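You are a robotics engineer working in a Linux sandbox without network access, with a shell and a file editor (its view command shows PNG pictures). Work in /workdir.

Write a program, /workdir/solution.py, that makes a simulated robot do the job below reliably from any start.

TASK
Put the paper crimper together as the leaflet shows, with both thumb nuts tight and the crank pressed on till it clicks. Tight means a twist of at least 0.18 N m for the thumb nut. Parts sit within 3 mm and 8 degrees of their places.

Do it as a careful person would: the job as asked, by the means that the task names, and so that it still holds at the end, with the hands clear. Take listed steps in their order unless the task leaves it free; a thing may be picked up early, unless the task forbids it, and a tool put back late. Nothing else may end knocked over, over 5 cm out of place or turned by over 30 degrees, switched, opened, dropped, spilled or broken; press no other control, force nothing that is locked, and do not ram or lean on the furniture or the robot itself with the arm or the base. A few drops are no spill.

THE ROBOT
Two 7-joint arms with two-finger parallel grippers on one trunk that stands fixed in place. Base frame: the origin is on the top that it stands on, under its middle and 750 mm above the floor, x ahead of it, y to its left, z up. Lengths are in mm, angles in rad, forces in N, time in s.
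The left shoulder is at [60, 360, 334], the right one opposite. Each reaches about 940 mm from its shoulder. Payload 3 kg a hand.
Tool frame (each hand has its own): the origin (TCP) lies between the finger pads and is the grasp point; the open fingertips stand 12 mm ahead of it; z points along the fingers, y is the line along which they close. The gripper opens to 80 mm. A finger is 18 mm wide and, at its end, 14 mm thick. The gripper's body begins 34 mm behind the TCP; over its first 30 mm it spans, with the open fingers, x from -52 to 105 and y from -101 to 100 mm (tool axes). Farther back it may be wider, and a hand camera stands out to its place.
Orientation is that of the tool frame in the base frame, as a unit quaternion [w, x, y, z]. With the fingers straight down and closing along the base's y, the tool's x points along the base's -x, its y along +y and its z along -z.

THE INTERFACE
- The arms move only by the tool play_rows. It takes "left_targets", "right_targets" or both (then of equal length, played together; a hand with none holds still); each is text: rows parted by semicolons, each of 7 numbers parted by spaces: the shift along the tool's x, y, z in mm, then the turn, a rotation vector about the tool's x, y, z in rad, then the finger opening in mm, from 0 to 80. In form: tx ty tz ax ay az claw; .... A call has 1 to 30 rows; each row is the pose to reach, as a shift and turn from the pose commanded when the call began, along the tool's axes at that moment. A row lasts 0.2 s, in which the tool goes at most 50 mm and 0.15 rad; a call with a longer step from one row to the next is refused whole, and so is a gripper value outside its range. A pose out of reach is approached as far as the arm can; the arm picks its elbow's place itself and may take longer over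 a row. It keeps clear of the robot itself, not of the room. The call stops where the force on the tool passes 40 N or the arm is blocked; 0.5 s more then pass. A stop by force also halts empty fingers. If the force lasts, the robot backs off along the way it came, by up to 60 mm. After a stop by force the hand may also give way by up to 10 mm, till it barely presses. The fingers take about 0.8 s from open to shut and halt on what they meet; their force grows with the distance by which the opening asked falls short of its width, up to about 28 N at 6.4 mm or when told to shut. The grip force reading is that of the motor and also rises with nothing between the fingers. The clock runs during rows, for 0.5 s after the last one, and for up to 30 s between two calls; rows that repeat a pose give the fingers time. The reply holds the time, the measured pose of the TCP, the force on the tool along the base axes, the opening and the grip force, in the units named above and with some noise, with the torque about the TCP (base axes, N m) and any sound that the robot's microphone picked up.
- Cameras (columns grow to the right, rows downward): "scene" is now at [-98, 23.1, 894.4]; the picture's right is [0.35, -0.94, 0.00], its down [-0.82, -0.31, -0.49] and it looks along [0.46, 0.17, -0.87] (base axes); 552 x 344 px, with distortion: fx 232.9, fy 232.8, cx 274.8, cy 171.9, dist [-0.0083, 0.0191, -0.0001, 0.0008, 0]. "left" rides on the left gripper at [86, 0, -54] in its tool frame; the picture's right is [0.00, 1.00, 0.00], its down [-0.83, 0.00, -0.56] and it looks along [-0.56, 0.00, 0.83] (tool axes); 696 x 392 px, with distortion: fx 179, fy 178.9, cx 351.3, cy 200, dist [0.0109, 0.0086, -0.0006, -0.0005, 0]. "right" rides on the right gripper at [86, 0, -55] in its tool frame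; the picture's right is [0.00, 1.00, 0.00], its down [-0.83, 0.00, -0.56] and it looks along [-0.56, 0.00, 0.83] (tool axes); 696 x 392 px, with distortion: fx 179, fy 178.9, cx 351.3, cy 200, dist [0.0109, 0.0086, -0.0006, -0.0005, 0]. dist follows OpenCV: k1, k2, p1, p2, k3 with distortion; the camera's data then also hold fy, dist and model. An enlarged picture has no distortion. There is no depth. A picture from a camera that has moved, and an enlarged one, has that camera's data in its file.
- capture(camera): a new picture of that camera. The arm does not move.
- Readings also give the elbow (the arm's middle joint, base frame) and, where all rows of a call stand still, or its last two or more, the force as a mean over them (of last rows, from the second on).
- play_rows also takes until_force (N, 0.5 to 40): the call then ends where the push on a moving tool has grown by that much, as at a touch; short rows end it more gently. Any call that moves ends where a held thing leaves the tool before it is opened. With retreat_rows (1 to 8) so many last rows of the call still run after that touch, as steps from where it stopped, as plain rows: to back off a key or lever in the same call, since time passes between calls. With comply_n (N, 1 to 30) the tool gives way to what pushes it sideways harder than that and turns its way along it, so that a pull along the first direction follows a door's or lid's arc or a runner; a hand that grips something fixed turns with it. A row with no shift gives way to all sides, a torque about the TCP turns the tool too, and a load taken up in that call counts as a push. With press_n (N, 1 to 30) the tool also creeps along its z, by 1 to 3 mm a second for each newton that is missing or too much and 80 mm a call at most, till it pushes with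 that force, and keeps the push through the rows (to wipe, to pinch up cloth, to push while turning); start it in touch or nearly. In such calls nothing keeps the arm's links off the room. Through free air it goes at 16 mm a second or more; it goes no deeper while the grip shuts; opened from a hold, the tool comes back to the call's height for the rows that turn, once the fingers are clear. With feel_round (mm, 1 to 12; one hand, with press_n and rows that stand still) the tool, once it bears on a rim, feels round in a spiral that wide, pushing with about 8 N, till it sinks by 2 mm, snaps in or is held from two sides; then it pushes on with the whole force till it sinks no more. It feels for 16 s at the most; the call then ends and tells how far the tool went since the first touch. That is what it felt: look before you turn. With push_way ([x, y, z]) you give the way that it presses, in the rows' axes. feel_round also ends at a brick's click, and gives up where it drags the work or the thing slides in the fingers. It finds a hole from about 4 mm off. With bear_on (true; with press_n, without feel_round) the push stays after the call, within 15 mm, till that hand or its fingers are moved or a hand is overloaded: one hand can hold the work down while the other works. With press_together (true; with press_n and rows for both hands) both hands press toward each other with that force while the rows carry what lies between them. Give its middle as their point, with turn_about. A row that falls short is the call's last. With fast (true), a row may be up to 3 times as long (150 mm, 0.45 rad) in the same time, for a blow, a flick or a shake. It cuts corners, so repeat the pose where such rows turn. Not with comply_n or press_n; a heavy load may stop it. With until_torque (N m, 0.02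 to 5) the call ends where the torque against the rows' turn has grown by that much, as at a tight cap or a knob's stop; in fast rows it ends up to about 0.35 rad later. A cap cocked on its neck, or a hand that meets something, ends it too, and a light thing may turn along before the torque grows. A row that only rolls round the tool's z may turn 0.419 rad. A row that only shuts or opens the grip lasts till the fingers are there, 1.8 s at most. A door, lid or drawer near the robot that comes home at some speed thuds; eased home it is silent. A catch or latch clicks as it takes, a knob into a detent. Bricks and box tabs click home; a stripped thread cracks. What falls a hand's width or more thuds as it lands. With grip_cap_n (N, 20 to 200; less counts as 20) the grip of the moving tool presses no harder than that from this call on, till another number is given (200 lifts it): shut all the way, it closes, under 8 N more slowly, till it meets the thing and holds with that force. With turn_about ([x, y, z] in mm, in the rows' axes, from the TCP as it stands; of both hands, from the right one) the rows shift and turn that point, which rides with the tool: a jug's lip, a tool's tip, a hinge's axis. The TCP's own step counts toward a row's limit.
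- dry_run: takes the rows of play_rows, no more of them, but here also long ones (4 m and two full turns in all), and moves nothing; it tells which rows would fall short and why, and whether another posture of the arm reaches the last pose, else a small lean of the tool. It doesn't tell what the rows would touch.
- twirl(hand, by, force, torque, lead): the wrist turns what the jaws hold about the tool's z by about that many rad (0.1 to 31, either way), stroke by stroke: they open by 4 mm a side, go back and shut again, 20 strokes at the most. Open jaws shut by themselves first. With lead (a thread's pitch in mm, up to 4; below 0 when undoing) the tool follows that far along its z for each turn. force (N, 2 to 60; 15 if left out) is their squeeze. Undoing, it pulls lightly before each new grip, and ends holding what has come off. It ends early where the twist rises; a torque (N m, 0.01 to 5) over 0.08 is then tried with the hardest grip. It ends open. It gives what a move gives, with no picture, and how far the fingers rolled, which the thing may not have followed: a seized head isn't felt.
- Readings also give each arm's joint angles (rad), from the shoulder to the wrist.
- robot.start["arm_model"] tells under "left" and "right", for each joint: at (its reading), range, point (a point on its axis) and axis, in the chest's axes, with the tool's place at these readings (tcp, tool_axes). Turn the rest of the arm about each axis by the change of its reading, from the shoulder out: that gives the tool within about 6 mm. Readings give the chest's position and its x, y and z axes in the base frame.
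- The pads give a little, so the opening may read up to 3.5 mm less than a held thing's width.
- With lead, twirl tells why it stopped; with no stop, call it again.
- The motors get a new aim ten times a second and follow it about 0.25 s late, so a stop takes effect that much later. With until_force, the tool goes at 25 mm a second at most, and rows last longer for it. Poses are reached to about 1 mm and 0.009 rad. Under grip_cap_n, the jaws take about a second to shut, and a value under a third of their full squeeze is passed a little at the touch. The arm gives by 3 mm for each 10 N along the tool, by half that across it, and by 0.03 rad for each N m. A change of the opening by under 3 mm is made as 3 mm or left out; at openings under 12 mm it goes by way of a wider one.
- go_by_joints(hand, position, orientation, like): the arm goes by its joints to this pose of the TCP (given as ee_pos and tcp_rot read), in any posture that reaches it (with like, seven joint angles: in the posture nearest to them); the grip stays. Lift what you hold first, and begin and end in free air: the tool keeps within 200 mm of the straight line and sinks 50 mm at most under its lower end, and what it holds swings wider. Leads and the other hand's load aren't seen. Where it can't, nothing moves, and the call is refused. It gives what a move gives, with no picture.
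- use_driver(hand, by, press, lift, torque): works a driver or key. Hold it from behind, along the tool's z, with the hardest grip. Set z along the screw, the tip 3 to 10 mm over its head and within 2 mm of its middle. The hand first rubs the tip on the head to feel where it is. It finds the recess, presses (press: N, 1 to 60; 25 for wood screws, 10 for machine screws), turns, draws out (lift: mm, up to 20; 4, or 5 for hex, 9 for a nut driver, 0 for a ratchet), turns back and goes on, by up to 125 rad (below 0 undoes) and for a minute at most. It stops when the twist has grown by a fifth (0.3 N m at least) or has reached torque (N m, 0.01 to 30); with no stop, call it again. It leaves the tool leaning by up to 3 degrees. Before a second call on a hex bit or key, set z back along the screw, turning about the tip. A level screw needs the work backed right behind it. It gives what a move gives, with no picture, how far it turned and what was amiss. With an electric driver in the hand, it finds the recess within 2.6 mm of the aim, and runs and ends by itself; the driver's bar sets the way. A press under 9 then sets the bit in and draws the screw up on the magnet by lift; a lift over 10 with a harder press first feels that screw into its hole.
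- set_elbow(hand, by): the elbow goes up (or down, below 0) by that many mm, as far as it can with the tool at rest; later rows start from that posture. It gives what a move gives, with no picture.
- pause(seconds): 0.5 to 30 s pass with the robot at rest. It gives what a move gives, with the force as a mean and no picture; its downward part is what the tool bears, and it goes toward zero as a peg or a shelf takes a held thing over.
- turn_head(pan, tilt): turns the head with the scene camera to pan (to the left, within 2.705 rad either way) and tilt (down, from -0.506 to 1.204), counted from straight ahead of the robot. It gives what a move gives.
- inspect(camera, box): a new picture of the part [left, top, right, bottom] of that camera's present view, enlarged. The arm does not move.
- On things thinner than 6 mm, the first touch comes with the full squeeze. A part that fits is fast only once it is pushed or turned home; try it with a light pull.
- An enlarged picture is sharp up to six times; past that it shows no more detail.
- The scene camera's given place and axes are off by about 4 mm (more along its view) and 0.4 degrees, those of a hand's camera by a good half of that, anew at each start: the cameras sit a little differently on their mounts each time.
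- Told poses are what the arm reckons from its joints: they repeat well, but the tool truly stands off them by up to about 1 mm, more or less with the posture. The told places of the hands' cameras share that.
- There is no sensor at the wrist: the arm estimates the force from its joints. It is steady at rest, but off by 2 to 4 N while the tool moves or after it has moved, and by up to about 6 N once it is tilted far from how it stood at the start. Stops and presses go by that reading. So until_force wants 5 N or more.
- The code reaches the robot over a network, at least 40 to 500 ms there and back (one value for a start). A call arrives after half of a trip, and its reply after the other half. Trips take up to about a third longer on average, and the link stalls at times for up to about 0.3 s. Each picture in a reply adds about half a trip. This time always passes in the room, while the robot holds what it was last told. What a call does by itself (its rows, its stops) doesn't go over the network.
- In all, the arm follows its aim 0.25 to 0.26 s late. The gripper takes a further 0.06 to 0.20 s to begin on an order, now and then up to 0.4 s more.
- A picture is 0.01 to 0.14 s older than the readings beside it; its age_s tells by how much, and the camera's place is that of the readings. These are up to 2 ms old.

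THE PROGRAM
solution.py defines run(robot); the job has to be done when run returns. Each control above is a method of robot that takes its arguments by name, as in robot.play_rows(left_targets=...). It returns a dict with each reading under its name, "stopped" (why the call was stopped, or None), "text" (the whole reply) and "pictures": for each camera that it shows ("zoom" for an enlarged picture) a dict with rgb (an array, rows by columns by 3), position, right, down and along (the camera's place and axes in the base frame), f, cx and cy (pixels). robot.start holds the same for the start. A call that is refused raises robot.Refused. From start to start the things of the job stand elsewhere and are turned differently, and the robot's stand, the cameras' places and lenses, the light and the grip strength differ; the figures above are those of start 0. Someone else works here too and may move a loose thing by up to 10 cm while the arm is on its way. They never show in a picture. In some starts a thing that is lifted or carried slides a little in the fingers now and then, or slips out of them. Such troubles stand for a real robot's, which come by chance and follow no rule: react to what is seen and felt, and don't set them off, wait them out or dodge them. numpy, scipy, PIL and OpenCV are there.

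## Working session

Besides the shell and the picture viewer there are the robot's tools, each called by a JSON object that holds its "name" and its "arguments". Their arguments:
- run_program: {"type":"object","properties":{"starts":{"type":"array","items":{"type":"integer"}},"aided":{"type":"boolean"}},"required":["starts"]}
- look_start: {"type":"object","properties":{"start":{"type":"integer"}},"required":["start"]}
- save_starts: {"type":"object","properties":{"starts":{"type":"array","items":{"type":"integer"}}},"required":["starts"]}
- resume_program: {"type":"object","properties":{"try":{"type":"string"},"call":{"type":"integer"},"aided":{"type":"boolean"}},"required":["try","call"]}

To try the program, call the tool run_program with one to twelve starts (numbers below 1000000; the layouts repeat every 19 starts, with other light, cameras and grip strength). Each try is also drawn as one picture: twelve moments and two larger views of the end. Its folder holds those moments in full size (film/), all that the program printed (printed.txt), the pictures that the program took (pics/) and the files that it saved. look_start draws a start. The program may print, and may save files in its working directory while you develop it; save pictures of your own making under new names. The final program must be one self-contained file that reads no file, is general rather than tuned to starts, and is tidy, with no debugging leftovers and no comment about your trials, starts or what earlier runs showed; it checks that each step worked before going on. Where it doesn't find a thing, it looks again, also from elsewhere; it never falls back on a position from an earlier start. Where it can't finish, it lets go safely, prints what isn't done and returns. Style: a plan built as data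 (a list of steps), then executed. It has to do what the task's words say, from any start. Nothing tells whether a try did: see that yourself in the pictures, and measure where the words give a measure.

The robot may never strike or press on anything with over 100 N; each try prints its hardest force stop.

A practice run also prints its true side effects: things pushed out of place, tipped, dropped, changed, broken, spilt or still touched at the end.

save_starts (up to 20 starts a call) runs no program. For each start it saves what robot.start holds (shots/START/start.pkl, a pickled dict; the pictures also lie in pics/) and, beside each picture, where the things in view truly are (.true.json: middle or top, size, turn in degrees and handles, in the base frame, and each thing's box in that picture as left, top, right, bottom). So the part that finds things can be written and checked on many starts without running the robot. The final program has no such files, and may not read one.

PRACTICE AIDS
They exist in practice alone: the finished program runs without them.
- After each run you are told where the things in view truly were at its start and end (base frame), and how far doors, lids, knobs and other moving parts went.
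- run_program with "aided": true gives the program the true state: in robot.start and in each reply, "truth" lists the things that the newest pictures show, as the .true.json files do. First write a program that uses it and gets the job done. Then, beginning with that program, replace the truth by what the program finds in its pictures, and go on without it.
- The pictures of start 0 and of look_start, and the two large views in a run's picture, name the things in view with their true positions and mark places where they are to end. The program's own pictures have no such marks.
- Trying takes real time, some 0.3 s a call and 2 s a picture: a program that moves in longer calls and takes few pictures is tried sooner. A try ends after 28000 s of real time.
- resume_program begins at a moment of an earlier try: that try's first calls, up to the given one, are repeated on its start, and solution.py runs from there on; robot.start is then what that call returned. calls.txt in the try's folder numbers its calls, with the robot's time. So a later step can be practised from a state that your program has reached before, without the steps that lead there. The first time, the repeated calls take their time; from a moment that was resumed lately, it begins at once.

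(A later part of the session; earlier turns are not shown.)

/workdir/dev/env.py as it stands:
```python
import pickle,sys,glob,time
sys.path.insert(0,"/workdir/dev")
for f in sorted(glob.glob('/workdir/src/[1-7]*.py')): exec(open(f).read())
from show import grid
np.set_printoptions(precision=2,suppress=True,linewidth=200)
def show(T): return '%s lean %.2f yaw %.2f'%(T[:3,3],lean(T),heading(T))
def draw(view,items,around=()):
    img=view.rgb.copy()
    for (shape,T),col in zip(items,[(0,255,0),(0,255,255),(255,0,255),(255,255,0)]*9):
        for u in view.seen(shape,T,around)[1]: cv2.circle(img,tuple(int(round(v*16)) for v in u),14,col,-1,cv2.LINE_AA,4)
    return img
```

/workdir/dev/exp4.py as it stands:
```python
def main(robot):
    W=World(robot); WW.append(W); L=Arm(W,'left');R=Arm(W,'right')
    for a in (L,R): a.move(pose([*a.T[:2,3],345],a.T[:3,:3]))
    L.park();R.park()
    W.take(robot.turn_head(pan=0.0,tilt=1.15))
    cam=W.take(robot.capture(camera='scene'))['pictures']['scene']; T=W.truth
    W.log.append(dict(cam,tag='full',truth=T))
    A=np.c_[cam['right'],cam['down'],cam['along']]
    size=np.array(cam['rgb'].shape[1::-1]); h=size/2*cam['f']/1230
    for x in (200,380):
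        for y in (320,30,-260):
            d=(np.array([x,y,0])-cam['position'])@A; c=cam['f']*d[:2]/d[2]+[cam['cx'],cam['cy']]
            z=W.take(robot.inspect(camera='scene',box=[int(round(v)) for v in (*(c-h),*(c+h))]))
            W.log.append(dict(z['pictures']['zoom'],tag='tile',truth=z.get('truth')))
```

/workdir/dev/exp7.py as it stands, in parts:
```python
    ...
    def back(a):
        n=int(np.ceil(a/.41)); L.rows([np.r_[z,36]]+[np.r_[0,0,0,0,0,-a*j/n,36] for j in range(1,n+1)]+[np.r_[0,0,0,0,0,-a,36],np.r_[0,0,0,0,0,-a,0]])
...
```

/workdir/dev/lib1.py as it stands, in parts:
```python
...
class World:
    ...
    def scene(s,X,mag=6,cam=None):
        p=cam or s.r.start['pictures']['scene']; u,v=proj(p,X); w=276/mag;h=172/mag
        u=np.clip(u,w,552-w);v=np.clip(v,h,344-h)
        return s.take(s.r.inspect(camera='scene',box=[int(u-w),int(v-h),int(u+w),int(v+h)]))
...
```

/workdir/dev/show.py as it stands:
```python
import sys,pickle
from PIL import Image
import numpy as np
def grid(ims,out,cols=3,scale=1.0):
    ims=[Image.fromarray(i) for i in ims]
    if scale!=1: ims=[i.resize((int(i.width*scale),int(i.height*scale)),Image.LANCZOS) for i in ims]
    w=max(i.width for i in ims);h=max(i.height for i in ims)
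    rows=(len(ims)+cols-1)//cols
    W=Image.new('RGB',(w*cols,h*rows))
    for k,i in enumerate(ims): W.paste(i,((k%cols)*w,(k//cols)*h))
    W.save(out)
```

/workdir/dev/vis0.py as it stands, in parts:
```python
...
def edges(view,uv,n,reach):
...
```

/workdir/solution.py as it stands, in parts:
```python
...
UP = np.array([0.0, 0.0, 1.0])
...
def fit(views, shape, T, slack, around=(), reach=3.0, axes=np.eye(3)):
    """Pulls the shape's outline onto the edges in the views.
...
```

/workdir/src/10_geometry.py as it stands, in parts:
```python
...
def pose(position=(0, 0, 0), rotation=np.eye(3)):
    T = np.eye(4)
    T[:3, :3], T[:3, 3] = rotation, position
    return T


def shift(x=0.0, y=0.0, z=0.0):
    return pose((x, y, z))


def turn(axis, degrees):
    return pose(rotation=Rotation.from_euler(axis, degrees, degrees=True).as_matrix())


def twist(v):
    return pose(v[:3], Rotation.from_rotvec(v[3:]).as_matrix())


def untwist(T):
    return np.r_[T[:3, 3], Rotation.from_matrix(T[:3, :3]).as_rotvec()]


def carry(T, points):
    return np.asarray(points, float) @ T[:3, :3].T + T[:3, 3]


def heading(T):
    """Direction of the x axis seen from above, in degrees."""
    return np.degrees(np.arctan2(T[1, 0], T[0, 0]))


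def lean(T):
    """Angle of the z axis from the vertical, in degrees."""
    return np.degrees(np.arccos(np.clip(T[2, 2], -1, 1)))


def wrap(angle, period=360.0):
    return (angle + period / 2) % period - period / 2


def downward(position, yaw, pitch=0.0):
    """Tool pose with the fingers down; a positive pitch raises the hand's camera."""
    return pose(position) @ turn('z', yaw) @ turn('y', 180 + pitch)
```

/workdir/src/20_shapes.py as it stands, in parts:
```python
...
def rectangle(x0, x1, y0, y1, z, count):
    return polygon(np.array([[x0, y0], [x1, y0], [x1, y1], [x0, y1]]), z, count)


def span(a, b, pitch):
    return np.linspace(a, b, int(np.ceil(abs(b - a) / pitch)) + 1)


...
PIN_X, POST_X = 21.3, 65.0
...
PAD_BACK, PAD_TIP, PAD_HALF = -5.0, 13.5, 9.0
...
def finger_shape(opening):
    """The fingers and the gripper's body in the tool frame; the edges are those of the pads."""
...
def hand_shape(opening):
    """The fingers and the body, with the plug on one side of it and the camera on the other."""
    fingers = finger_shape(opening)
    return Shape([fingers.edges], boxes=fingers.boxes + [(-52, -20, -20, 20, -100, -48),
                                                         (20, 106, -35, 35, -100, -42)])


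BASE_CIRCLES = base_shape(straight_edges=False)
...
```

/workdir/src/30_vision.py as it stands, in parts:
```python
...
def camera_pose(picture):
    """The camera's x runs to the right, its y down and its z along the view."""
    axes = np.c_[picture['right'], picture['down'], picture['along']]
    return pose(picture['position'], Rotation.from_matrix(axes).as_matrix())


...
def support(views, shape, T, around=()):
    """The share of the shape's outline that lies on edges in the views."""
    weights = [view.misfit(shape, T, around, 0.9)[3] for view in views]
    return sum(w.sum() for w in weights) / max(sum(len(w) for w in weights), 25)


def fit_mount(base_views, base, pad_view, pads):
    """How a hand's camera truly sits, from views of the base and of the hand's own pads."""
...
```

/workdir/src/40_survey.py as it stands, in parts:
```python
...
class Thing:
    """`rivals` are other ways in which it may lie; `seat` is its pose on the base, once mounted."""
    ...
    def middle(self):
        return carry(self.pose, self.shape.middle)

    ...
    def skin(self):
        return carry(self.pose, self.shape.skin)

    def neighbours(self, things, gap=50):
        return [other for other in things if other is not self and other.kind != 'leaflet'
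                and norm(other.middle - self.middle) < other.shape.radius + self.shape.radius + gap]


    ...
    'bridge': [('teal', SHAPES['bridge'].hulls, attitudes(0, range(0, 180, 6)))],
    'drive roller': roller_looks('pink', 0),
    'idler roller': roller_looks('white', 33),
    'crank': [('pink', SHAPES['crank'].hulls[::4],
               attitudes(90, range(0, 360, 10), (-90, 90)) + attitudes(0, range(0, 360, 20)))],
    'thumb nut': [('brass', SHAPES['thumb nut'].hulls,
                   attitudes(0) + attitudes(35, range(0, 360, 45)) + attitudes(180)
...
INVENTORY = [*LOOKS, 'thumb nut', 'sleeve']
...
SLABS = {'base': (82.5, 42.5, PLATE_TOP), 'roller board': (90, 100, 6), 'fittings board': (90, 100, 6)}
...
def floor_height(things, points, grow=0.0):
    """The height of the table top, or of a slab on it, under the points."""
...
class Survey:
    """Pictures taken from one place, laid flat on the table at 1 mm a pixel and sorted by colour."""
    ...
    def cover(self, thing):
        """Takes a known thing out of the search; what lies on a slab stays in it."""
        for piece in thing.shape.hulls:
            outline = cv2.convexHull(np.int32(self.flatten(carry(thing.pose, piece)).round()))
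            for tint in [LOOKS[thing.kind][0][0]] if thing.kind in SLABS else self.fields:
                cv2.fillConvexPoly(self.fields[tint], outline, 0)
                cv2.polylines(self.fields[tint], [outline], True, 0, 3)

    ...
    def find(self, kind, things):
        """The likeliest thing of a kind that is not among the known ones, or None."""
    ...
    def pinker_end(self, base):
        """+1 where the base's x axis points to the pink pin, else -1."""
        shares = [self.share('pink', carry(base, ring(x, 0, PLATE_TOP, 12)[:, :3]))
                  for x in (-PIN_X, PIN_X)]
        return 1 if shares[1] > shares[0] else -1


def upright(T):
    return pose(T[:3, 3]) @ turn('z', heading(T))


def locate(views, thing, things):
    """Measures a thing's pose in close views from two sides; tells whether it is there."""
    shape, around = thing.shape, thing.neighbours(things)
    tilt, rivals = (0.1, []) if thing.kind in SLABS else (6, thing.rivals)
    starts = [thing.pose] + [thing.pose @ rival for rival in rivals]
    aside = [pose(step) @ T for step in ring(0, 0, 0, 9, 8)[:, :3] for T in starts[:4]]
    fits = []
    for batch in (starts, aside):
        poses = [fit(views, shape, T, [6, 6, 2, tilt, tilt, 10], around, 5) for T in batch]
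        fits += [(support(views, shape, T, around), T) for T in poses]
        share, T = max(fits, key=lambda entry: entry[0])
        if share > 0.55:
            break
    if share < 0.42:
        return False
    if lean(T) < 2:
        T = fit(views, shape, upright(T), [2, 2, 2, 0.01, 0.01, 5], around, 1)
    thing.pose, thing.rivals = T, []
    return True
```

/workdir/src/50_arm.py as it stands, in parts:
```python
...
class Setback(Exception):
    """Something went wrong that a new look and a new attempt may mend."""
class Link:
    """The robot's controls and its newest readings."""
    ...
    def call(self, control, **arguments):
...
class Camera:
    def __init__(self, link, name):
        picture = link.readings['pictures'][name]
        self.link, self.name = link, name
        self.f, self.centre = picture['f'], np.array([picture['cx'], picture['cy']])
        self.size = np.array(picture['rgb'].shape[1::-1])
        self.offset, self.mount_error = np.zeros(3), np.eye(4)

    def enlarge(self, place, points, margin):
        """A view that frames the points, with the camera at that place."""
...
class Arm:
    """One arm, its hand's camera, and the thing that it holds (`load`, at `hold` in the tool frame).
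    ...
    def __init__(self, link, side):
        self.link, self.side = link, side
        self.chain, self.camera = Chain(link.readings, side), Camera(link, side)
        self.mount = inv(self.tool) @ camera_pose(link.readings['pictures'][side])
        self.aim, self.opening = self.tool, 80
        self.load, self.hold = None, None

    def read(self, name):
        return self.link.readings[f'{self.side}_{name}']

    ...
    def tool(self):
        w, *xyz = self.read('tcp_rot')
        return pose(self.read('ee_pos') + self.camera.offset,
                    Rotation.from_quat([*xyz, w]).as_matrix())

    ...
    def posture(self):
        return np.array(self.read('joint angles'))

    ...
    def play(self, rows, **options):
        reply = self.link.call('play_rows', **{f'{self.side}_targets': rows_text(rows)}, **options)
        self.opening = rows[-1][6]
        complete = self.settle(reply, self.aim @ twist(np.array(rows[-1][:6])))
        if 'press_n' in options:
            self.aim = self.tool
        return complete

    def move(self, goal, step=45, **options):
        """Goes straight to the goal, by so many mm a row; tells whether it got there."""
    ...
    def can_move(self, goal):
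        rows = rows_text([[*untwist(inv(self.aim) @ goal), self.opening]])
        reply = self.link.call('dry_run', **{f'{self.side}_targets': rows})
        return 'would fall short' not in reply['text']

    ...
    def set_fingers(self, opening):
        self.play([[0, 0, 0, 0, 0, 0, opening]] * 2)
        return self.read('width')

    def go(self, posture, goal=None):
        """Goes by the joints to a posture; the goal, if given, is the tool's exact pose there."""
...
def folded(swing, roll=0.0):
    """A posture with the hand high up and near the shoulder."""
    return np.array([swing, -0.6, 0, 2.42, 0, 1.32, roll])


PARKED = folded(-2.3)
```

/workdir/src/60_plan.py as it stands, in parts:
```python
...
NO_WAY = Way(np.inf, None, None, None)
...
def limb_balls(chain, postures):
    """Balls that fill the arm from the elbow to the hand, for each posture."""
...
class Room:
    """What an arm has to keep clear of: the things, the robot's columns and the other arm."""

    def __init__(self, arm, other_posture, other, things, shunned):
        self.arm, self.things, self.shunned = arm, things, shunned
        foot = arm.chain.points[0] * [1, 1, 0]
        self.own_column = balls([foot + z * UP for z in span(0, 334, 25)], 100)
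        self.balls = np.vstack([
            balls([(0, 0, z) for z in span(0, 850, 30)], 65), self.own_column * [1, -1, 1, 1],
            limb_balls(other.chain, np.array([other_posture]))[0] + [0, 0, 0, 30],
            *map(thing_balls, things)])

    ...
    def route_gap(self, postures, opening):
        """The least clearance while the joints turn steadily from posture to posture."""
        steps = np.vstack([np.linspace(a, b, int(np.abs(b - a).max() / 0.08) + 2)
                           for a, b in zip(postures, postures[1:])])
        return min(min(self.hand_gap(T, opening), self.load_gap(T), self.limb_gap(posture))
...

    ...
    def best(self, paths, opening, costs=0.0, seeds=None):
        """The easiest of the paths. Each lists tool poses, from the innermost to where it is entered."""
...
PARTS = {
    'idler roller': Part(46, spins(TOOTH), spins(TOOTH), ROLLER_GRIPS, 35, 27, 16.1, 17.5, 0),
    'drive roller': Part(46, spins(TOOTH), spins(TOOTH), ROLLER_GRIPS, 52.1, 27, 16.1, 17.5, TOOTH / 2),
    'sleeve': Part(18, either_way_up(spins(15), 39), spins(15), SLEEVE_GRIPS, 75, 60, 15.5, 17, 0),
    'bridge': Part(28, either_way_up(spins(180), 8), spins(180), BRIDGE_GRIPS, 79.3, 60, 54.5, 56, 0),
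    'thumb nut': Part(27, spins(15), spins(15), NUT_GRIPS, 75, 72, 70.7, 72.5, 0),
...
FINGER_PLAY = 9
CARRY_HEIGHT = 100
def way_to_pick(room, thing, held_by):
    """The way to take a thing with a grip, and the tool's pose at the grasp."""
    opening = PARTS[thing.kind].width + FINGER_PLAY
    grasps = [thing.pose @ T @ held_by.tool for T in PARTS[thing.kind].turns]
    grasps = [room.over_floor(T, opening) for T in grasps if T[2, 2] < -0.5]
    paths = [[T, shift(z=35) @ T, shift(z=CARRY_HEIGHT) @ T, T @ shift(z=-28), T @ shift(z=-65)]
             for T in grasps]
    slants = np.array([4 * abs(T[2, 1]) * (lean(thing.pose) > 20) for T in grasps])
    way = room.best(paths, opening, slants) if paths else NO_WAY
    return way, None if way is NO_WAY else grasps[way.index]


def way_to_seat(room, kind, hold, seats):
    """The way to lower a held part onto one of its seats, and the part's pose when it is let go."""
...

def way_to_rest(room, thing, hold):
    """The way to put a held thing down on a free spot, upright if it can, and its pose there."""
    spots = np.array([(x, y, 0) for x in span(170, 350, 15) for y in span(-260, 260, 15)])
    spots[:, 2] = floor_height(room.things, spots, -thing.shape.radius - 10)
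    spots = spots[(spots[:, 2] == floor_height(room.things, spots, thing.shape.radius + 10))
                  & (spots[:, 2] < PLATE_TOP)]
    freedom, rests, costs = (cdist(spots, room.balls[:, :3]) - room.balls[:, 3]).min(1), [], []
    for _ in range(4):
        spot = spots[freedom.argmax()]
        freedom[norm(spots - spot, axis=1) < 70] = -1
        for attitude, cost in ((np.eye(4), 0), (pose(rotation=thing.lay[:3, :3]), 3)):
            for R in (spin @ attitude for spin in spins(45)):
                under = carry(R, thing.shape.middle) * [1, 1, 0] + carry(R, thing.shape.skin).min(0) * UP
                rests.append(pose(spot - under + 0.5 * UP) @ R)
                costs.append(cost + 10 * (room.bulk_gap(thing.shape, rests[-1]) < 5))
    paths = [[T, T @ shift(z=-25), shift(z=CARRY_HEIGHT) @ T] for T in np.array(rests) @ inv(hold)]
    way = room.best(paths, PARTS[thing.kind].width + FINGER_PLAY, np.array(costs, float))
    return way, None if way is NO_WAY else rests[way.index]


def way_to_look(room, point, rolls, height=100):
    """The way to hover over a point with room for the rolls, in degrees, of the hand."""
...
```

```bash
cd /workdir && python3 - <<'EOF'
def sub(path, old, new):
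    s=open(path).read(); assert s.count(old)==1,(path,old,s.count(old)); open(path,'w').write(s.replace(old,new))
p='src/60_plan.py'
sub(p,"def __init__(self, arm, other_posture, other, things, shunned):","def __init__(self, arm, other, things, shunned):")
sub(p,"limb_balls(other.chain, np.array([other_posture]))[0]","limb_balls(other.chain, PARKED[None])[0]")
sub(p,"the robot's columns and the other arm.","the robot's columns and the parked arm.")
sub(p,"T @ shift(z=-28), T @ shift(z=-65)]","T @ shift(z=-35), T @ shift(z=-95)]")
sub(p,"def way_to_rest(room, thing, hold):","def way_to_rest(room, thing, hold, as_it_lay):")
sub(p,"thing.lay[:3, :3]","as_it_lay[:3, :3]")
sub('src/40_survey.py',"""around, 1)
    thing.pose""","""around, 1)
    elif thing.kind in ('sleeve', 'thumb nut'):
        T = T @ turn('z', np.degrees(np.arctan2(T[2, 1], T[2, 0])))
    thing.pose""")
sub('src/50_arm.py',"self.load, self.hold = None, None","self.load = self.hold = self.taken_from = None")
EOF
cat > src/70_job.py <<'EOF'


# ---------------------------------------------------------------- the job

ATTEMPTS = 4
TOUCH = 10
THREAD_PITCH, NUT_SEAT, STROKE = 1.25, 62.5, 3.8
TIGHT = 0.22
CRANK_TOP, CRANK_PUSH = 26.0, 33


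class Job:
    def __init__(self, robot):
        self.link = Link(robot)
        self.scene = Camera(self.link, 'scene')
        self.arms = {side: Arm(self.link, side) for side in ('left', 'right')}
        self.base, self.loose, self.mounted = None, [], []
        self.shunned = []

    # -------- what is where

    @property
    def things(self):
        return [self.base] * (self.base is not None) + self.loose + self.mounted

    def missing(self):
        kinds = list(INVENTORY)
        for thing in self.things:
            kinds.remove(thing.kind)
        return kinds

    def mounted_at(self, kind, x):
        return next((t for t in self.mounted if t.kind == kind and abs(t.seat[0, 3] - x) < 5), None)

    def place_base(self, T):
        self.base.pose = T
        for thing in self.mounted:
            thing.pose = T @ thing.seat

    def survey(self):
        """Finds the base and all that is loose: with the scene camera, then with the hands'."""
        for arm in self.arms.values():
            self.park(arm)
        self.link.call('turn_head', pan=0.0, tilt=1.15)
        place = camera_pose(self.link.call('capture', camera='scene')['pictures']['scene'])
        patches = [rectangle(x - 110, x + 110, y - 195, y + 195, 0, 2)[:, :3]
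                   for x in (200, 380) for y in (320, 30, -260)]
        former, self.base, self.loose = self.base, None, []
        self.take_stock([self.scene.enlarge(place, patch, 15) for patch in patches], former)
        for arm, y in zip(self.arms.values(), (-40, 40)):
            if self.missing():
                self.travel(arm, way_to_look(self.room(arm), (260, y, 0), (), height=290))
                self.take_stock([arm.look(patch, 15) for patch in patches], former)
        if self.base is None:
            self.base = former
            raise Setback('the base is not to be seen')

    def take_stock(self, views, former_base):
        survey = Survey(views)
        if self.base is None:
            self.base = survey.find('base', [])
            if self.base is None:
                return
            T = self.base.pose
            way = T[:, 0] @ former_base.pose[:, 0] if former_base else survey.pinker_end(T)
            self.place_base(T @ turn('z', 0 if way > 0 else 180))
        for thing in self.things:
            survey.cover(thing)
        for kind in self.missing():
            thing = survey.find(kind, self.things)
            if thing:
                self.loose.append(thing)
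                survey.cover(thing)

    def calibrate(self, side):
        """Measures, on the bare base, how the hand's camera sits and how far the others are off."""
        arm, base = self.arms[side], self.base
        self.travel(arm, way_to_look(self.room(arm), base.pose[:3, 3], (75, 150), height=125), 70)
        arm.camera.mount_error, views = np.eye(4), []
        for roll in (0, 75, 75):
            arm.move(arm.aim @ turn('z', roll))
            views.append(arm.look(base.skin, 14))
        pad_view = arm.look(carry(arm.tool, finger_shape(70).edges[:, :3]), 6)
        pads, pad_view.screens = pad_view.screens[0], []
        surveyed = base.pose
        if not locate(views, base, []):
            raise Setback('the base is not where it was seen')
        arm.camera.mount_error, T = fit_mount(views, base.pose, pad_view, pads)
        if support(views, BASE_CIRCLES, T) < 0.5 or support([pad_view], *pads) < 0.3:
            raise Setback(f'the {side} camera could not be calibrated')
        arm.camera.offset[2] -= T[2, 3]
        arm.aim = shift(z=-T[2, 3]) @ arm.aim
        base.pose = upright(shift(z=-T[2, 3]) @ T)
        correction = (base.pose - surveyed)[:3, 3] * [1, 1, 0]
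        self.scene.offset += correction
        for thing in self.loose:
            thing.pose = pose(correction) @ thing.pose

    def glances(self, arm, points, margin):
        """Two views of the points from well apart; the hand ends where it began."""
        here = arm.aim
        changes = [turn('z', 70), turn('z', -70), turn('z', 45), turn('z', -45),
                   shift(y=55, z=-15), shift(y=-55, z=-15), shift(z=-50)]
        paths = [[here @ twist(untwist(change) / 2), here @ change] for change in changes]
        way = self.room(arm).best(paths, arm.read('width'), np.array([0, 0, 0.6, 0.6, 1, 1, 3]),
                                  seeds=[arm.posture])
        views = []
        if way is not NO_WAY:
            arm.move(way.goal)
            views.append(arm.look(points, margin))
            arm.move(here)
        return views + [arm.look(points, margin)]

    def measure_base(self, arm):
        """Looks at the base from where the hand is, and gives those views."""
        views = self.glances(arm, np.vstack([t.skin for t in [self.base, *self.mounted]]), 6)
        if not locate(views, self.base, self.things):
            raise Setback('the base is not where it was')
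        self.place_base(self.base.pose)
        return views

    def examine(self, arm, thing):
        """Measures a loose thing, and those that lie next to it, from close by."""
        self.travel(arm, way_to_look(self.room(arm), thing.middle, ()), 70)
        near = [t for t in thing.neighbours(self.loose, gap=25) if t.kind not in SLABS]
        views = self.glances(arm, np.vstack([t.skin for t in [thing, *near]]), 20)
        if not locate(views, thing, self.things):
            raise Setback(f'the {thing.kind} is not where it was seen')
        for other in near:
            locate(views, other, self.things)

    def measure_hold(self, arm):
        """Looks how the load sits in the fingers."""
        thing, axes = arm.load, arm.tool[:3, :3]
        view = arm.look(thing.skin, 10)
        view.screens.pop()
        T = fit([view], *thing, [1, 0.5, 0.3, 0.5, 0.5, 3], axes=axes)
        if norm(carry(T, thing.shape.middle) - thing.middle) > 1.2 or support([view], thing.shape, T) < 0.5:
            slid = [fit([view], thing.shape, shift(z=-slide) @ thing.pose, [4, 0.5, 4, 1, 10, 5],
                        reach=5, axes=axes) for slide in (0, 3, 6, 9)]
            T = max([T, *slid], key=lambda T: support([view], thing.shape, T))
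        if support([view], thing.shape, T) < 0.35:
            raise Setback(f'the {thing.kind} does not sit in the fingers as it should')
        thing.pose, arm.hold = T, inv(arm.tool) @ T

    # -------- getting about

    def other(self, arm):
        return next(other for other in self.arms.values() if other is not arm)

    def room(self, arm, but=None):
        return Room(arm, self.other(arm), [t for t in self.things if t is not but], self.shunned)

    def rise(self, arm, height=CARRY_HEIGHT):
        """Lifts the fingers and their load straight up, to that height at least."""
        points = carry(arm.aim, hand_shape(round(arm.opening)).skin)
        lowest = min(points[:, 2].min(), arm.load.skin[:, 2].min() if arm.load else np.inf)
        if lowest < height - 2:
            arm.move(shift(z=height - lowest) @ arm.aim, step=25)

    def park(self, arm):
        if not arm.parked:
            if self.base is None:
                self.rise(arm, 330)
                arm.go(folded(-0.9))
            else:
                self.follow(arm, folded(-0.9))
            arm.go(PARKED)

    def follow(self, arm, posture, goal=None):
        """Takes the arm to a posture by the first route that is clear."""
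        room, start, opening = self.room(arm), arm.posture, arm.read('width')
        raised = [q - [0, 0.3, 0, 0, 0, 0, 0] for q in (start, posture)]
        high = [folded(q[0], q[6]) for q in (start, posture)]
        need = min(12, *(room.route_gap([q, q], opening) - 1 for q in (start, posture)))
        for vias in ([], raised[1:], raised[:1], raised, high[1:], high[:1], high,
                     [raised[0], *high, raised[1]]):
            if room.route_gap([start, *vias, posture], opening) >= need:
                for via in vias:
                    arm.go(via)
                return arm.go(posture, goal)
        raise Setback(f'the {arm.side} arm has no clear route')

    def travel(self, arm, way, opening=None):
        if way is NO_WAY:
            raise Setback(f'the {arm.side} arm cannot get there')
        self.park(self.other(arm))
        if arm.parked:
            arm.go(folded(-0.6))
        if opening is not None and abs(opening - arm.opening) > 2:
            arm.set_fingers(opening)
        self.shunned.append((arm.side, way.goal))
        self.follow(arm, way.posture, way.goal)
        self.shunned.pop()

    def reachable(self, arm, way, goal):
        """Asks the robot itself; a way that it turns down is shunned from then on."""
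        if arm.can_move(goal):
            return True
        self.shunned.append((arm.side, way.goal))
        return False

    def easiest(self, find_way):
        """The arm whose way is the easier one, and that way; the arm at work is preferred."""
        ways = [(arm, find_way(arm)) for arm in self.arms.values()]
        return min(ways, key=lambda entry: entry[1].cost + entry[0].parked)

    # -------- handling the parts

    def seats(self, kind, x):
        part, idler = PARTS[kind], self.mounted_at('idler roller', -PIN_X)
        phase = part.phase - (heading(idler.seat) if kind == 'drive roller' and idler else 0)
        return [self.base.pose @ shift(x, 0, part.seat) @ turn('z', phase) @ spin for spin in part.spins]

    def choose_grasp(self, thing, x):
        """The arm, its way and its grasp that suit both the picking and the seating best."""
        rooms = {arm: self.room(arm, but=thing) for arm in self.arms.values()}
        options = sorted(product(PARTS[thing.kind].grips, rooms), key=lambda o: o[0].cost + o[1].parked)
        least, choice = np.inf, None
        for held_by, arm in options:
            cost = held_by.cost + arm.parked
            if cost + 0.5 > least:
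                break
            way, grasp = way_to_pick(rooms[arm], thing, held_by)
            if cost + way.cost < least:
                seating, _ = way_to_seat(rooms[arm], thing.kind, inv(held_by.tool), self.seats(thing.kind, x))
                cost += way.cost + min(seating.cost, 10)
                if cost < least:
                    least, choice = cost, (arm, way, grasp)
        return choice

    def pick(self, thing, x):
        """Takes up a loose thing that is to go on the base at x; gives the arm that holds it."""
        part, seen_by = PARTS[thing.kind], None
        for _ in range(2 * ATTEMPTS):
            choice = self.choose_grasp(thing, x)
            if choice is None and seen_by:
                raise Setback(f'no grasp reaches the {thing.kind}')
            arm = choice[0] if choice else self.arms['right' if thing.middle[1] > 0 else 'left']
            if arm is not seen_by:
                self.examine(arm, thing)
                seen_by = arm
                continue
            _, way, grasp = choice
            self.travel(arm, way, part.width + FINGER_PLAY)
            views, around = [arm.look(thing.skin, 12)], thing.neighbours(self.things)
            T = fit(views, *thing, [4, 4, 0.1, 0.1, 0.1, 1], around)
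            if support(views, thing.shape, T, around) < 0.35 or norm((T - thing.pose)[:3, 3]) > 2:
                seen_by = None
            elif self.reachable(arm, way, grasp):
                self.take(arm, thing, grasp)
                return arm
        raise Setback(f'the {thing.kind} could not be approached')

    def take(self, arm, thing, grasp):
        part = PARTS[thing.kind]
        arm.move(grasp @ shift(z=-55))
        arm.move(grasp, step=5, until_force=TOUCH)
        if norm((arm.tool - grasp)[:3, 3]) > 2.5:
            raise Setback(f'the fingers met something on their way to the {thing.kind}')
        width = arm.set_fingers(0)
        if not -4 < width - part.width < 2.5:
            raise Setback(f'the fingers did not close on the {thing.kind}')
        self.loose.remove(thing)
        T = min((thing.pose @ turned for turned in part.turns),
                key=lambda T: min(norm(T @ held_by.tool - grasp) for held_by in part.grips))
        arm.load, arm.hold, arm.taken_from = thing, inv(arm.tool) @ T, T
        arm.hold[1, 3] = (inv(grasp) @ T)[1, 3]
        arm.move(shift(z=20) @ arm.aim, step=8)
        self.rise(arm)

    def let_go(self, arm):
        """Opens the fingers a little and draws them back."""
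        if arm.load:
            self.loose.append(arm.load)
        arm.load = None
        if arm.opening == 0 and arm.read('width') > 4:
            arm.set_fingers(arm.read('width') + FINGER_PLAY + 1)
        if arm.tool[2, 3] < CARRY_HEIGHT + 20:
            arm.move(arm.aim @ shift(z=-25), step=12)
            self.rise(arm)

    def set_aside(self, arm):
        self.rise(arm)
        way, rest = way_to_rest(self.room(arm), arm.load, arm.hold, arm.taken_from)
        self.travel(arm, way)
        arm.move(shift(z=25) @ rest @ inv(arm.hold), step=15, until_force=TOUCH)
        arm.move(shift(z=-1) @ rest @ inv(arm.hold), step=2, until_force=TOUCH)
        self.let_go(arm)

    def lower(self, arm, release):
        """Threads the load onto its pin or post; tells whether it went on far enough to let go."""
        part = PARTS[arm.load.kind]

        def down_to(height, **options):
            arm.move(shift(z=height - release[2, 3]) @ release @ inv(arm.hold), **options)
            return arm.load.pose[2, 3] < height + 1.2

        down_to(CARRY_HEIGHT - 5)
        down_to(part.contact + 3, step=20)
        for _ in range(2):
            if (down_to(max(part.contact - 7, release[2, 3]), step=1.2, until_force=TOUCH)
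                    and down_to(release[2, 3], step=2.5, until_force=TOUCH)):
                return True
            if arm.load.pose[2, 3] < part.guided:
                return True
            arm.play([[0, 0, 0, 0, 0, 0, 0]] * 2, press_n=9, feel_round=2.5,
                     push_way=(-UP @ arm.tool[:3, :3]).tolist())
            release = shift(*(arm.load.pose - release)[:2, 3]) @ release
        return arm.load.pose[2, 3] < part.guided

    def seat(self, arm, x):
        """Puts the load on the base at x, or aside if this grip does not get it there."""
        kind = arm.load.kind
        for _ in range(ATTEMPTS):
            way, release = way_to_seat(self.room(arm), kind, arm.hold, self.seats(kind, x))
            if way is NO_WAY:
                break
            self.travel(arm, way)
            self.measure_base(arm)
            self.measure_hold(arm)
            seat = min(self.seats(kind, x), key=lambda seat: norm((seat - release)[:3, :3]))
            way, release = way_to_seat(self.room(arm), kind, arm.hold, [seat])
            if way is not NO_WAY and self.reachable(arm, way, release @ inv(arm.hold)):
                if self.lower(arm, release):
                    return self.let_go(arm)
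                self.rise(arm)
        self.set_aside(arm)

    def in_place(self, views, thing, x, below):
        """Whether the views show the thing on its pin or post at x, with its foot below a height."""
        if not locate(views, thing, self.things):
            return False
        thing.seat = inv(self.base.pose) @ thing.pose
        return norm(thing.seat[:2, 3] - (x, 0)) < 2 and thing.seat[2, 3] < below and lean(thing.seat) < 6

    def mount(self, kind, x):
        part, thing = PARTS[kind], None
        for _ in range(ATTEMPTS):
            if self.mounted_at(kind, x):
                return
            thing = thing or min((t for t in self.loose if t.kind == kind), default=None,
                                 key=lambda t: lean(t.pose) > 20)
            if thing is None:
                raise Setback(f'no {kind} is to be seen')
            arm = self.pick(thing, x)
            self.seat(arm, x)
            if norm((inv(self.base.pose) @ thing.pose)[:2, 3] - (x, 0)) < 10:
                thing.rivals = [shift(z=part.seat - thing.pose[2, 3])]
                if self.in_place(self.measure_base(arm), thing, x, part.home):
                    self.loose.remove(thing)
                    self.mounted.append(thing)
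        if not self.mounted_at(kind, x):
            raise Setback(f'the {kind} does not go on')

    # -------- working on the mounted parts

    def hover_over(self, thing, x, height, opening, azimuths, rolls=()):
        """Brings a hand over a mounted thing, ready to come down to that height on it and to roll.

        Gives the arm and a function of the height: the tool's pose on the thing, as just measured.
        """
        def find_way(arm):
            grasps = [thing.pose @ downward((0, 0, height), azimuth) for azimuth in azimuths]
            paths = [[T @ turn('z', roll) for roll in (*rolls[::-1], 0)] + [shift(z=45) @ T] for T in grasps]
            return self.room(arm, but=thing).best(paths, opening)

        for _ in range(ATTEMPTS):
            arm, way = self.easiest(find_way)
            self.travel(arm, way, opening)
            if not self.in_place(self.measure_base(arm), thing, x, PARTS[thing.kind].home):
                self.mounted.remove(thing)
                self.loose.append(thing)
                raise Setback(f'the {thing.kind} is no longer in its place')
            axis = carry(self.base.pose, [x, 0, thing.seat[2, 3] + height])
            grasp = pose(axis, way.goal[:3, :3])
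            if self.reachable(arm, way, grasp):
                return arm, grasp
        raise Setback(f'the {thing.kind} is out of reach')

    def come_down(self, arm, grasp):
        arm.move(shift(z=22) @ grasp)
        arm.move(grasp, step=4, until_force=TOUCH)
        if norm((arm.tool - grasp)[:3, 3]) > 2.5:
            raise Setback('the fingers met something on their way down')

    def regrip(self, arm, grasp, back):
        """Opens, rolls back by an angle to the grasp, and shuts again."""
        opening = PARTS['thumb nut'].width + FINGER_PLAY
        if back:
            arm.set_fingers(opening)
            arm.roll(-back)
        if norm(untwist(inv(arm.aim) @ grasp) * np.repeat([1, 60], 3)) > 0.8:
            arm.move(grasp)
        if arm.set_fingers(0) < PARTS['thumb nut'].width - 4:
            raise Setback('the fingers did not close on the thumb nut')

    def twist_felt(self, arm):
        """The twist against tightening, as a mean over two readings."""
        readings = [arm.read('torque')]
        self.link.call('pause', seconds=0.5)
        return -np.mean(readings + [arm.read('torque')], 0) @ arm.tool[:3, 2]

    def tighten(self, x):
        """Screws a nut down in strokes, then turns on in small steps till its twist shows it tight."""
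        self.mount('thumb nut', x)
        nut, height = self.mounted_at('thumb nut', x), 17
        arm, grasp = self.hover_over(nut, x, height, PARTS['thumb nut'].width + FINGER_PLAY,
                                     range(0, 360, 15), np.degrees(span(0, STROKE, 0.55))[1:])
        self.come_down(arm, grasp)
        idle = np.mean([self.twist_felt(arm) for _ in range(2)])
        to_go, rolled, tight, resisted = nut.seat[2, 3] - NUT_SEAT, 0.0, False, False
        for stroke in range(20):
            self.regrip(arm, grasp, rolled)
            roll_before = arm.posture[6]
            advance = np.clip(to_go, 0, THREAD_PITCH * STROKE / (2 * np.pi))
            if resisted:
                tight, resisted = self.turn_tight(arm, idle), False
            elif stroke == 0:
                arm.roll(STROKE, advance, press_n=6)
            else:
                resisted = not arm.roll(STROKE, advance, until_torque=0.25) or to_go < -1
            if tight:
                break
            rolled = abs(arm.posture[6] - roll_before)
            advance = THREAD_PITCH * rolled / (2 * np.pi)
            grasp, to_go = shift(z=-np.clip(to_go, 0, advance)) @ grasp, to_go - advance
        self.let_go(arm)
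        nut.rivals = [shift(z=NUT_SEAT - nut.seat[2, 3])]
        if not self.in_place(self.measure_base(arm), nut, x, NUT_SEAT + 1.5) or not tight:
            raise Setback('the thumb nut is not down and tight')

    def turn_tight(self, arm, idle):
        """Turns on slowly; once the twist is there, a little further, till the fingers slip."""
        twists = [0.0]
        for _ in range(12):
            arm.roll(0.12)
            twists.append(self.twist_felt(arm) - idle)
            if np.mean(twists[-2:]) > TIGHT:
                arm.roll(0.3)
                return True
        return False

    def press_crank(self):
        """Pushes on the hub with the shut fingers till the crank clicks."""
        self.mount('crank', PIN_X)
        crank, seat = self.mounted_at('crank', PIN_X), PARTS['crank'].seat
        arm, touch = self.hover_over(crank, PIN_X, CRANK_TOP + PAD_TIP, 0, (0, 180))
        arm.move(shift(z=4) @ touch, step=15)
        arm.move(shift(z=seat - crank.seat[2, 3] - 12) @ touch, step=0.8, until_force=CRANK_PUSH)
        print('PRESS', self.link.readings['text'])
        arm.move(shift(z=45) @ touch, step=15)
        crank.rivals = [shift(z=seat - crank.seat[2, 3])]
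        if not self.in_place(self.measure_base(arm), crank, PIN_X, seat + 1.2):
            raise Setback('the crank has not gone home')

    def aim_crank(self):
        """Turns the crank to where the leaflet shows it."""
        crank, opening = self.mounted_at('crank', PIN_X), PARTS['crank'].width + FINGER_PLAY
        for _ in range(ATTEMPTS):
            roll = wrap(heading(crank.seat) - PARTS['crank'].phase)
            if abs(roll) < 3:
                return
            roll = np.clip(roll, -100, 100)
            arm, grasp = self.hover_over(crank, PIN_X, 24, opening, (0, 180), span(0, roll, 30)[1:])
            self.come_down(arm, grasp)
            arm.set_fingers(0)
            arm.move(arm.aim @ turn('z', roll), until_torque=0.6)
            crank.seat = crank.seat @ turn('z', -roll)
            self.place_base(self.base.pose)
            self.let_go(arm)
            if not self.in_place(self.measure_base(arm), crank, PIN_X, PARTS['crank'].seat + 1.2):
                raise Setback('the crank is no longer home')
        raise Setback('the crank does not turn')

    def clear_hands(self):
        for arm in self.arms.values():
            if arm.load:
                self.set_aside(arm)
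            self.let_go(arm)
            self.park(arm)

    def persist(self, name, action, arguments):
        """Carries out a step; after a setback it clears the hands, looks again and tries anew."""
        for attempt in range(ATTEMPTS + 1):
            try:
                if attempt:
                    self.clear_hands()
                    self.survey()
                action(self, *arguments)
                return True
            except Setback as setback:
                print(f'{name}: {setback}')
        return False


PLAN = [
    ('find the parts', Job.survey),
    ('calibrate the left camera', Job.calibrate, 'left'),
    ('calibrate the right camera', Job.calibrate, 'right'),
    ('idler roller on the white pin', Job.mount, 'idler roller', -PIN_X),
    ('drive roller on the pink pin', Job.mount, 'drive roller', PIN_X),
    ('first sleeve on its post', Job.mount, 'sleeve', -POST_X),
    ('second sleeve on its post', Job.mount, 'sleeve', POST_X),
    ('bridge over the posts and shafts', Job.mount, 'bridge', 0.0),
    ('first thumb nut on its post', Job.mount, 'thumb nut', -POST_X),
    ('first thumb nut tight', Job.tighten, -POST_X),
    ('second thumb nut on its post', Job.mount, 'thumb nut', POST_X),
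    ('second thumb nut tight', Job.tighten, POST_X),
    ('crank on the drive shaft', Job.mount, 'crank', PIN_X),
    ('crank pressed till it clicks', Job.press_crank),
    ('crank turned as in the leaflet', Job.aim_crank),
    ('hands clear', Job.clear_hands),
]


def run(robot):
    job = Job(robot)
    for number, (name, action, *arguments) in enumerate(PLAN):
        if not job.persist(name, action, arguments):
            try:
                job.clear_hands()
            except Setback as setback:
                print(f'hands clear: {setback}')
            print('Not done:', '; '.join(step[0] for step in PLAN[number:]))
            return
    print('The paper crimper is put together.')
EOF
cat > dev/fake.py <<'EOF'
exec(open('dev/env.py').read())
FOUND=pickle.load(open('dev/found.pkl','rb')); D=pickle.load(open('dev/survey.pkl','rb'))
TN={'base':'crimper base','leaflet':'crimper leaflet','bridge':'bridge plate','sleeve':'spacer sleeve'}
class Fake:
    class Refused(Exception): pass
    def __init__(s,n): s.start=pickle.load(open(f'shots/{n}/start.pkl','rb'))
def setq(job,side,q): job.link.readings[side+'_joint angles']=list(q)
def make(n):
    job=Job(Fake(n))
    for k,T,r in FOUND[n]:
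        th=Thing(k,T)
        if k=='base': job.base=th; continue
        if k in PARTS:
            t=min([t for t in D[n]['truth'] if t['name']==TN.get(k,k)],key=lambda t:norm(th.middle[:2]-t['centre'][:2]))
            if t['tilt']<2 or k=='bridge':
                th.pose=pose([*t['centre'][:2],t['foot_top_z'][0]])@turn('z',heading(T))
            else:
                z=T[:3,2].copy(); az=np.degrees(np.arctan2(z[1],z[0])); R=turn('z',az)@turn('y',t['tilt'])
                if k not in('sleeve','thumb nut'): R=R@turn('z',heading(inv(R)@T))
                th.pose=pose(t['centre']-carry(R,th.shape.middle))@R
                p=th.skin; th.pose=shift(z=-(p[:,2]-floor_height([Thing(a,b) for a,b,_ in FOUND[n]],p)).min())@th.pose
        job.loose.append(th)
    setq(job,'left',PARKED); setq(job,'right',folded(-.6))
    return job
EOF
cat > dev/t8.py <<'EOF'
exec(open('dev/fake.py').read())
for n in map(int,sys.argv[1:]):
    job=make(n); out='%d'%n; t0=time.time()
    for side,arm in job.arms.items():
        w=way_to_look(job.room(arm),job.base.pose[:3,3],(75,150),125)
        if w.cost>1: out+=' cal%s %.1f'%(side[0],w.cost)
    for name,act,*a in PLAN:
        if act is Job.mount:
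            kind,x=a; th=min((t for t in job.loose if t.kind==kind),key=lambda t:lean(t.pose)>20)
            c=job.choose_grasp(th,x)
            if c is None: out+='|%s NONE'%kind[:3]; rel=job.seats(kind,x)[0]
            else:
                arm,way,G=c; room=job.room(arm,but=th); setq(job,arm.side,way.posture); setq(job,job.other(arm).side,PARKED)
                look=way_to_look(job.room(arm),th.middle,())
                T=min((th.pose@u for u in PARTS[kind].turns),key=lambda T:min(norm(T@h.tool-G) for h in PARTS[kind].grips)); H=inv(G)@T
                w2,rel=way_to_seat(room,kind,H,job.seats(kind,x))
                p=np.degrees(np.arctan2(-H[0,2],-H[2,2]))
                out+='|%s %s'%(kind[:3],arm.side[0])+(' p%.0f'%-p if abs(p)>1 else '')+(' k%.1f'%way.cost if way.cost>.8 else '')+(' s%.1f'%w2.cost if w2.cost>.8 else '')+(' LOOK%.1f'%look.cost if look.cost>1.5 else '')
                if rel is None: rel=job.seats(kind,x)[0]
                elif rel[2,3]-PARTS[kind].seat>1: out+=' d%.0f'%(rel[2,3]-PARTS[kind].seat)
            job.loose.remove(th); th.seat=inv(job.base.pose)@rel; th.seat[2,3]=PARTS[kind].seat; job.mounted.append(th); job.place_base(job.base.pose)
            if kind=='crank': out+=' h%.0f'%heading(th.seat)
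        if act is Job.tighten:
            th=job.mounted_at('thumb nut',a[0]); rolls=np.degrees(span(0,STROKE,.55))[1:]
            def fw(arm):
                gs=[th.pose@downward((0,0,17),az) for az in range(0,360,15)]
                return job.room(arm,but=th).best([[T@turn('z',r) for r in (*rolls[::-1],0)]+[shift(z=45)@T] for T in gs],36)
            arm,w=job.easiest(fw); out+=' T%s'%arm.side[0]+('%.1f'%w.cost if w.cost>.8 else ''); setq(job,arm.side,w.posture); setq(job,job.other(arm).side,PARKED)
            th.seat[2,3]=62.5; job.place_base(job.base.pose)
    print(out,'%.0fs'%(time.time()-t0),flush=True)
EOF
export OMP_NUM_THREADS=1 OPENBLAS_NUM_THREADS=1; (timeout 550 python3 dev/t8.py 0 1 2 3 4 5 6 7 8 9 > /tmp/a.txt 2>&1 &  timeout 550 python3 dev/t8.py 10 11 12 13 14 15 16 17 18 > /tmp/b.txt 2>&1; wait); cat /tmp/a.txt /tmp/b.txt
```

```text
0 call 1.4|idl NONE|dri r p-18 s1.6|sle r k1.5|sle l p25|bri r s1.2|thu r p18 Tr|thu l p18 Tl1.2|cra l p-60 k1.4 s1.5 d7 h-64 16s
1 call 1.1|idl r|dri r|sle r p25 k1.0 LOOK1.7|sle r|bri r s1.2|thu r p-18 k1.7 LOOK2.2 Tr|thu l Tl|cra l p-60 s1.8 d7 h39 16s
2|idl r|dri r|sle r k1.3|sle l p75 s1.8 d23|bri r s1.2|thu r p35 k0.9 LOOK2.3 Tr|thu l Tl|cra NONE h13 13s
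3|idl r|dri r|sle r p60 LOOK2.4|sle r k0.9|bri NONE|thu r k1.4 Tr|thu l Tl|cra l p-75 sinf h13 13s
4|idl r|dri r|sle r p25|sle l|bri r s1.3|thu r p35 k1.3 LOOK2.6 Tr|thu l Tl|cra NONE h13 15s
5|idl r|dri r p18|sle r k1.7 LOOK1.5|sle l|bri r p15 s1.3 d2|thu l p-18 k1.8 Tr|thu l Tl|cra l p60 k1.7 s1.9 d5 h-90 13s
6 call 1.4|idl r|dri r|sle r k0.8|sle r k1.2|bri r k1.3 s1.2|thu r k1.9 LOOK1.8 Tr|thu r p18 k1.1 Tr|cra l p60 k2.0 s1.4 d7 h-90 13s
7 call 1.0|idl r|dri r|sle r k2.7 LOOK2.4|sle l|bri r s1.3|thu r k1.0 Tr|thu r p35 LOOK1.7 Tr1.1|cra l p-60 s1.9 d7 h-64 16s
8|idl r p-18|dri r|sle r k2.0 LOOK1.9|sle l|bri r k1.1 s1.7|thu r p18 k0.8 Tr|thu l p-18 Tl|cra l p90 k3.8 sinf h13 14s
9 call 1.1|idl r p-18|dri r|sle r|sle l p75 s1.4 d5|bri NONE|thu l p-18 Tr|thu l Tl|cra NONE h13 13s
10 call 1.4|idl r|dri r k1.3|sle r k1.9|sle r p25 s1.1|bri r s1.2|thu r p35 k1.1 LOOK2.3 Tr|thu l p18 Tl1.3|cra l p-45 s1.7 d7 h-64 18s
11 call 1.5|idl r|dri r|sle r k1.3|sle l p60 k1.2|bri r s1.2|thu r k2.0 LOOK1.9 Tr|thu r p35 LOOK1.6 Tr|cra r p-60 k2.4 s2.2 d7 h-64 17s
12|idl r|dri r|sle r p25|sle l|bri r p15 k2.1 s1.2 d2|thu r p18 Tr|thu l p-18 Tl|cra l p-45 s1.8 d7 h39 15s
13|idl r p-18|dri r p18|sle r p25 k1.6 LOOK2.4|sle NONE|bri r p15 s1.3 d2|thu l p18 Tr|thu l Tl|cra NONE h13 13s
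14 call 1.1|idl r|dri r|sle r|sle l p75 d5|bri r s1.2|thu r k1.6 LOOK1.6 Tr|thu l Tl|cra l p60 s1.3 d7 h-64 15s
15 call 1.1|idl r|dri r|sle r p60 LOOK2.4|sle l p75 s1.8 d11|bri r s1.3|thu r p-18 k1.4 LOOK1.8 Tr|thu r p18 k1.0 Tr1.1|cra l p75 sinf h13 17s
16 call 1.4|idl r k0.9|dri r p-18 s1.7|sle r p25|sle r k1.5 LOOK1.5|bri r s1.2|thu l p-18 k1.6 Tl0.9|thu l p35 k0.9 Tr|cra l p-75 sinf h13 15s
17 call 1.2|idl r p-35 k1.2 s1.4|dri r|sle r p25 k1.6 LOOK2.4|sle r k1.4|bri r s1.2|thu r p35 LOOK1.7 Tr|thu l p-35 Tl0.9|cra l p60 s1.4 d7 h-64 18s
18|idl r|dri r|sle r k1.8|sle l p75 k1.7 s0.8 d5|bri r p15 s1.1 d2|thu r p35 LOOK1.9 Tr|thu l Tl|cra l p75 s2.5 d10 h-141 13s
```

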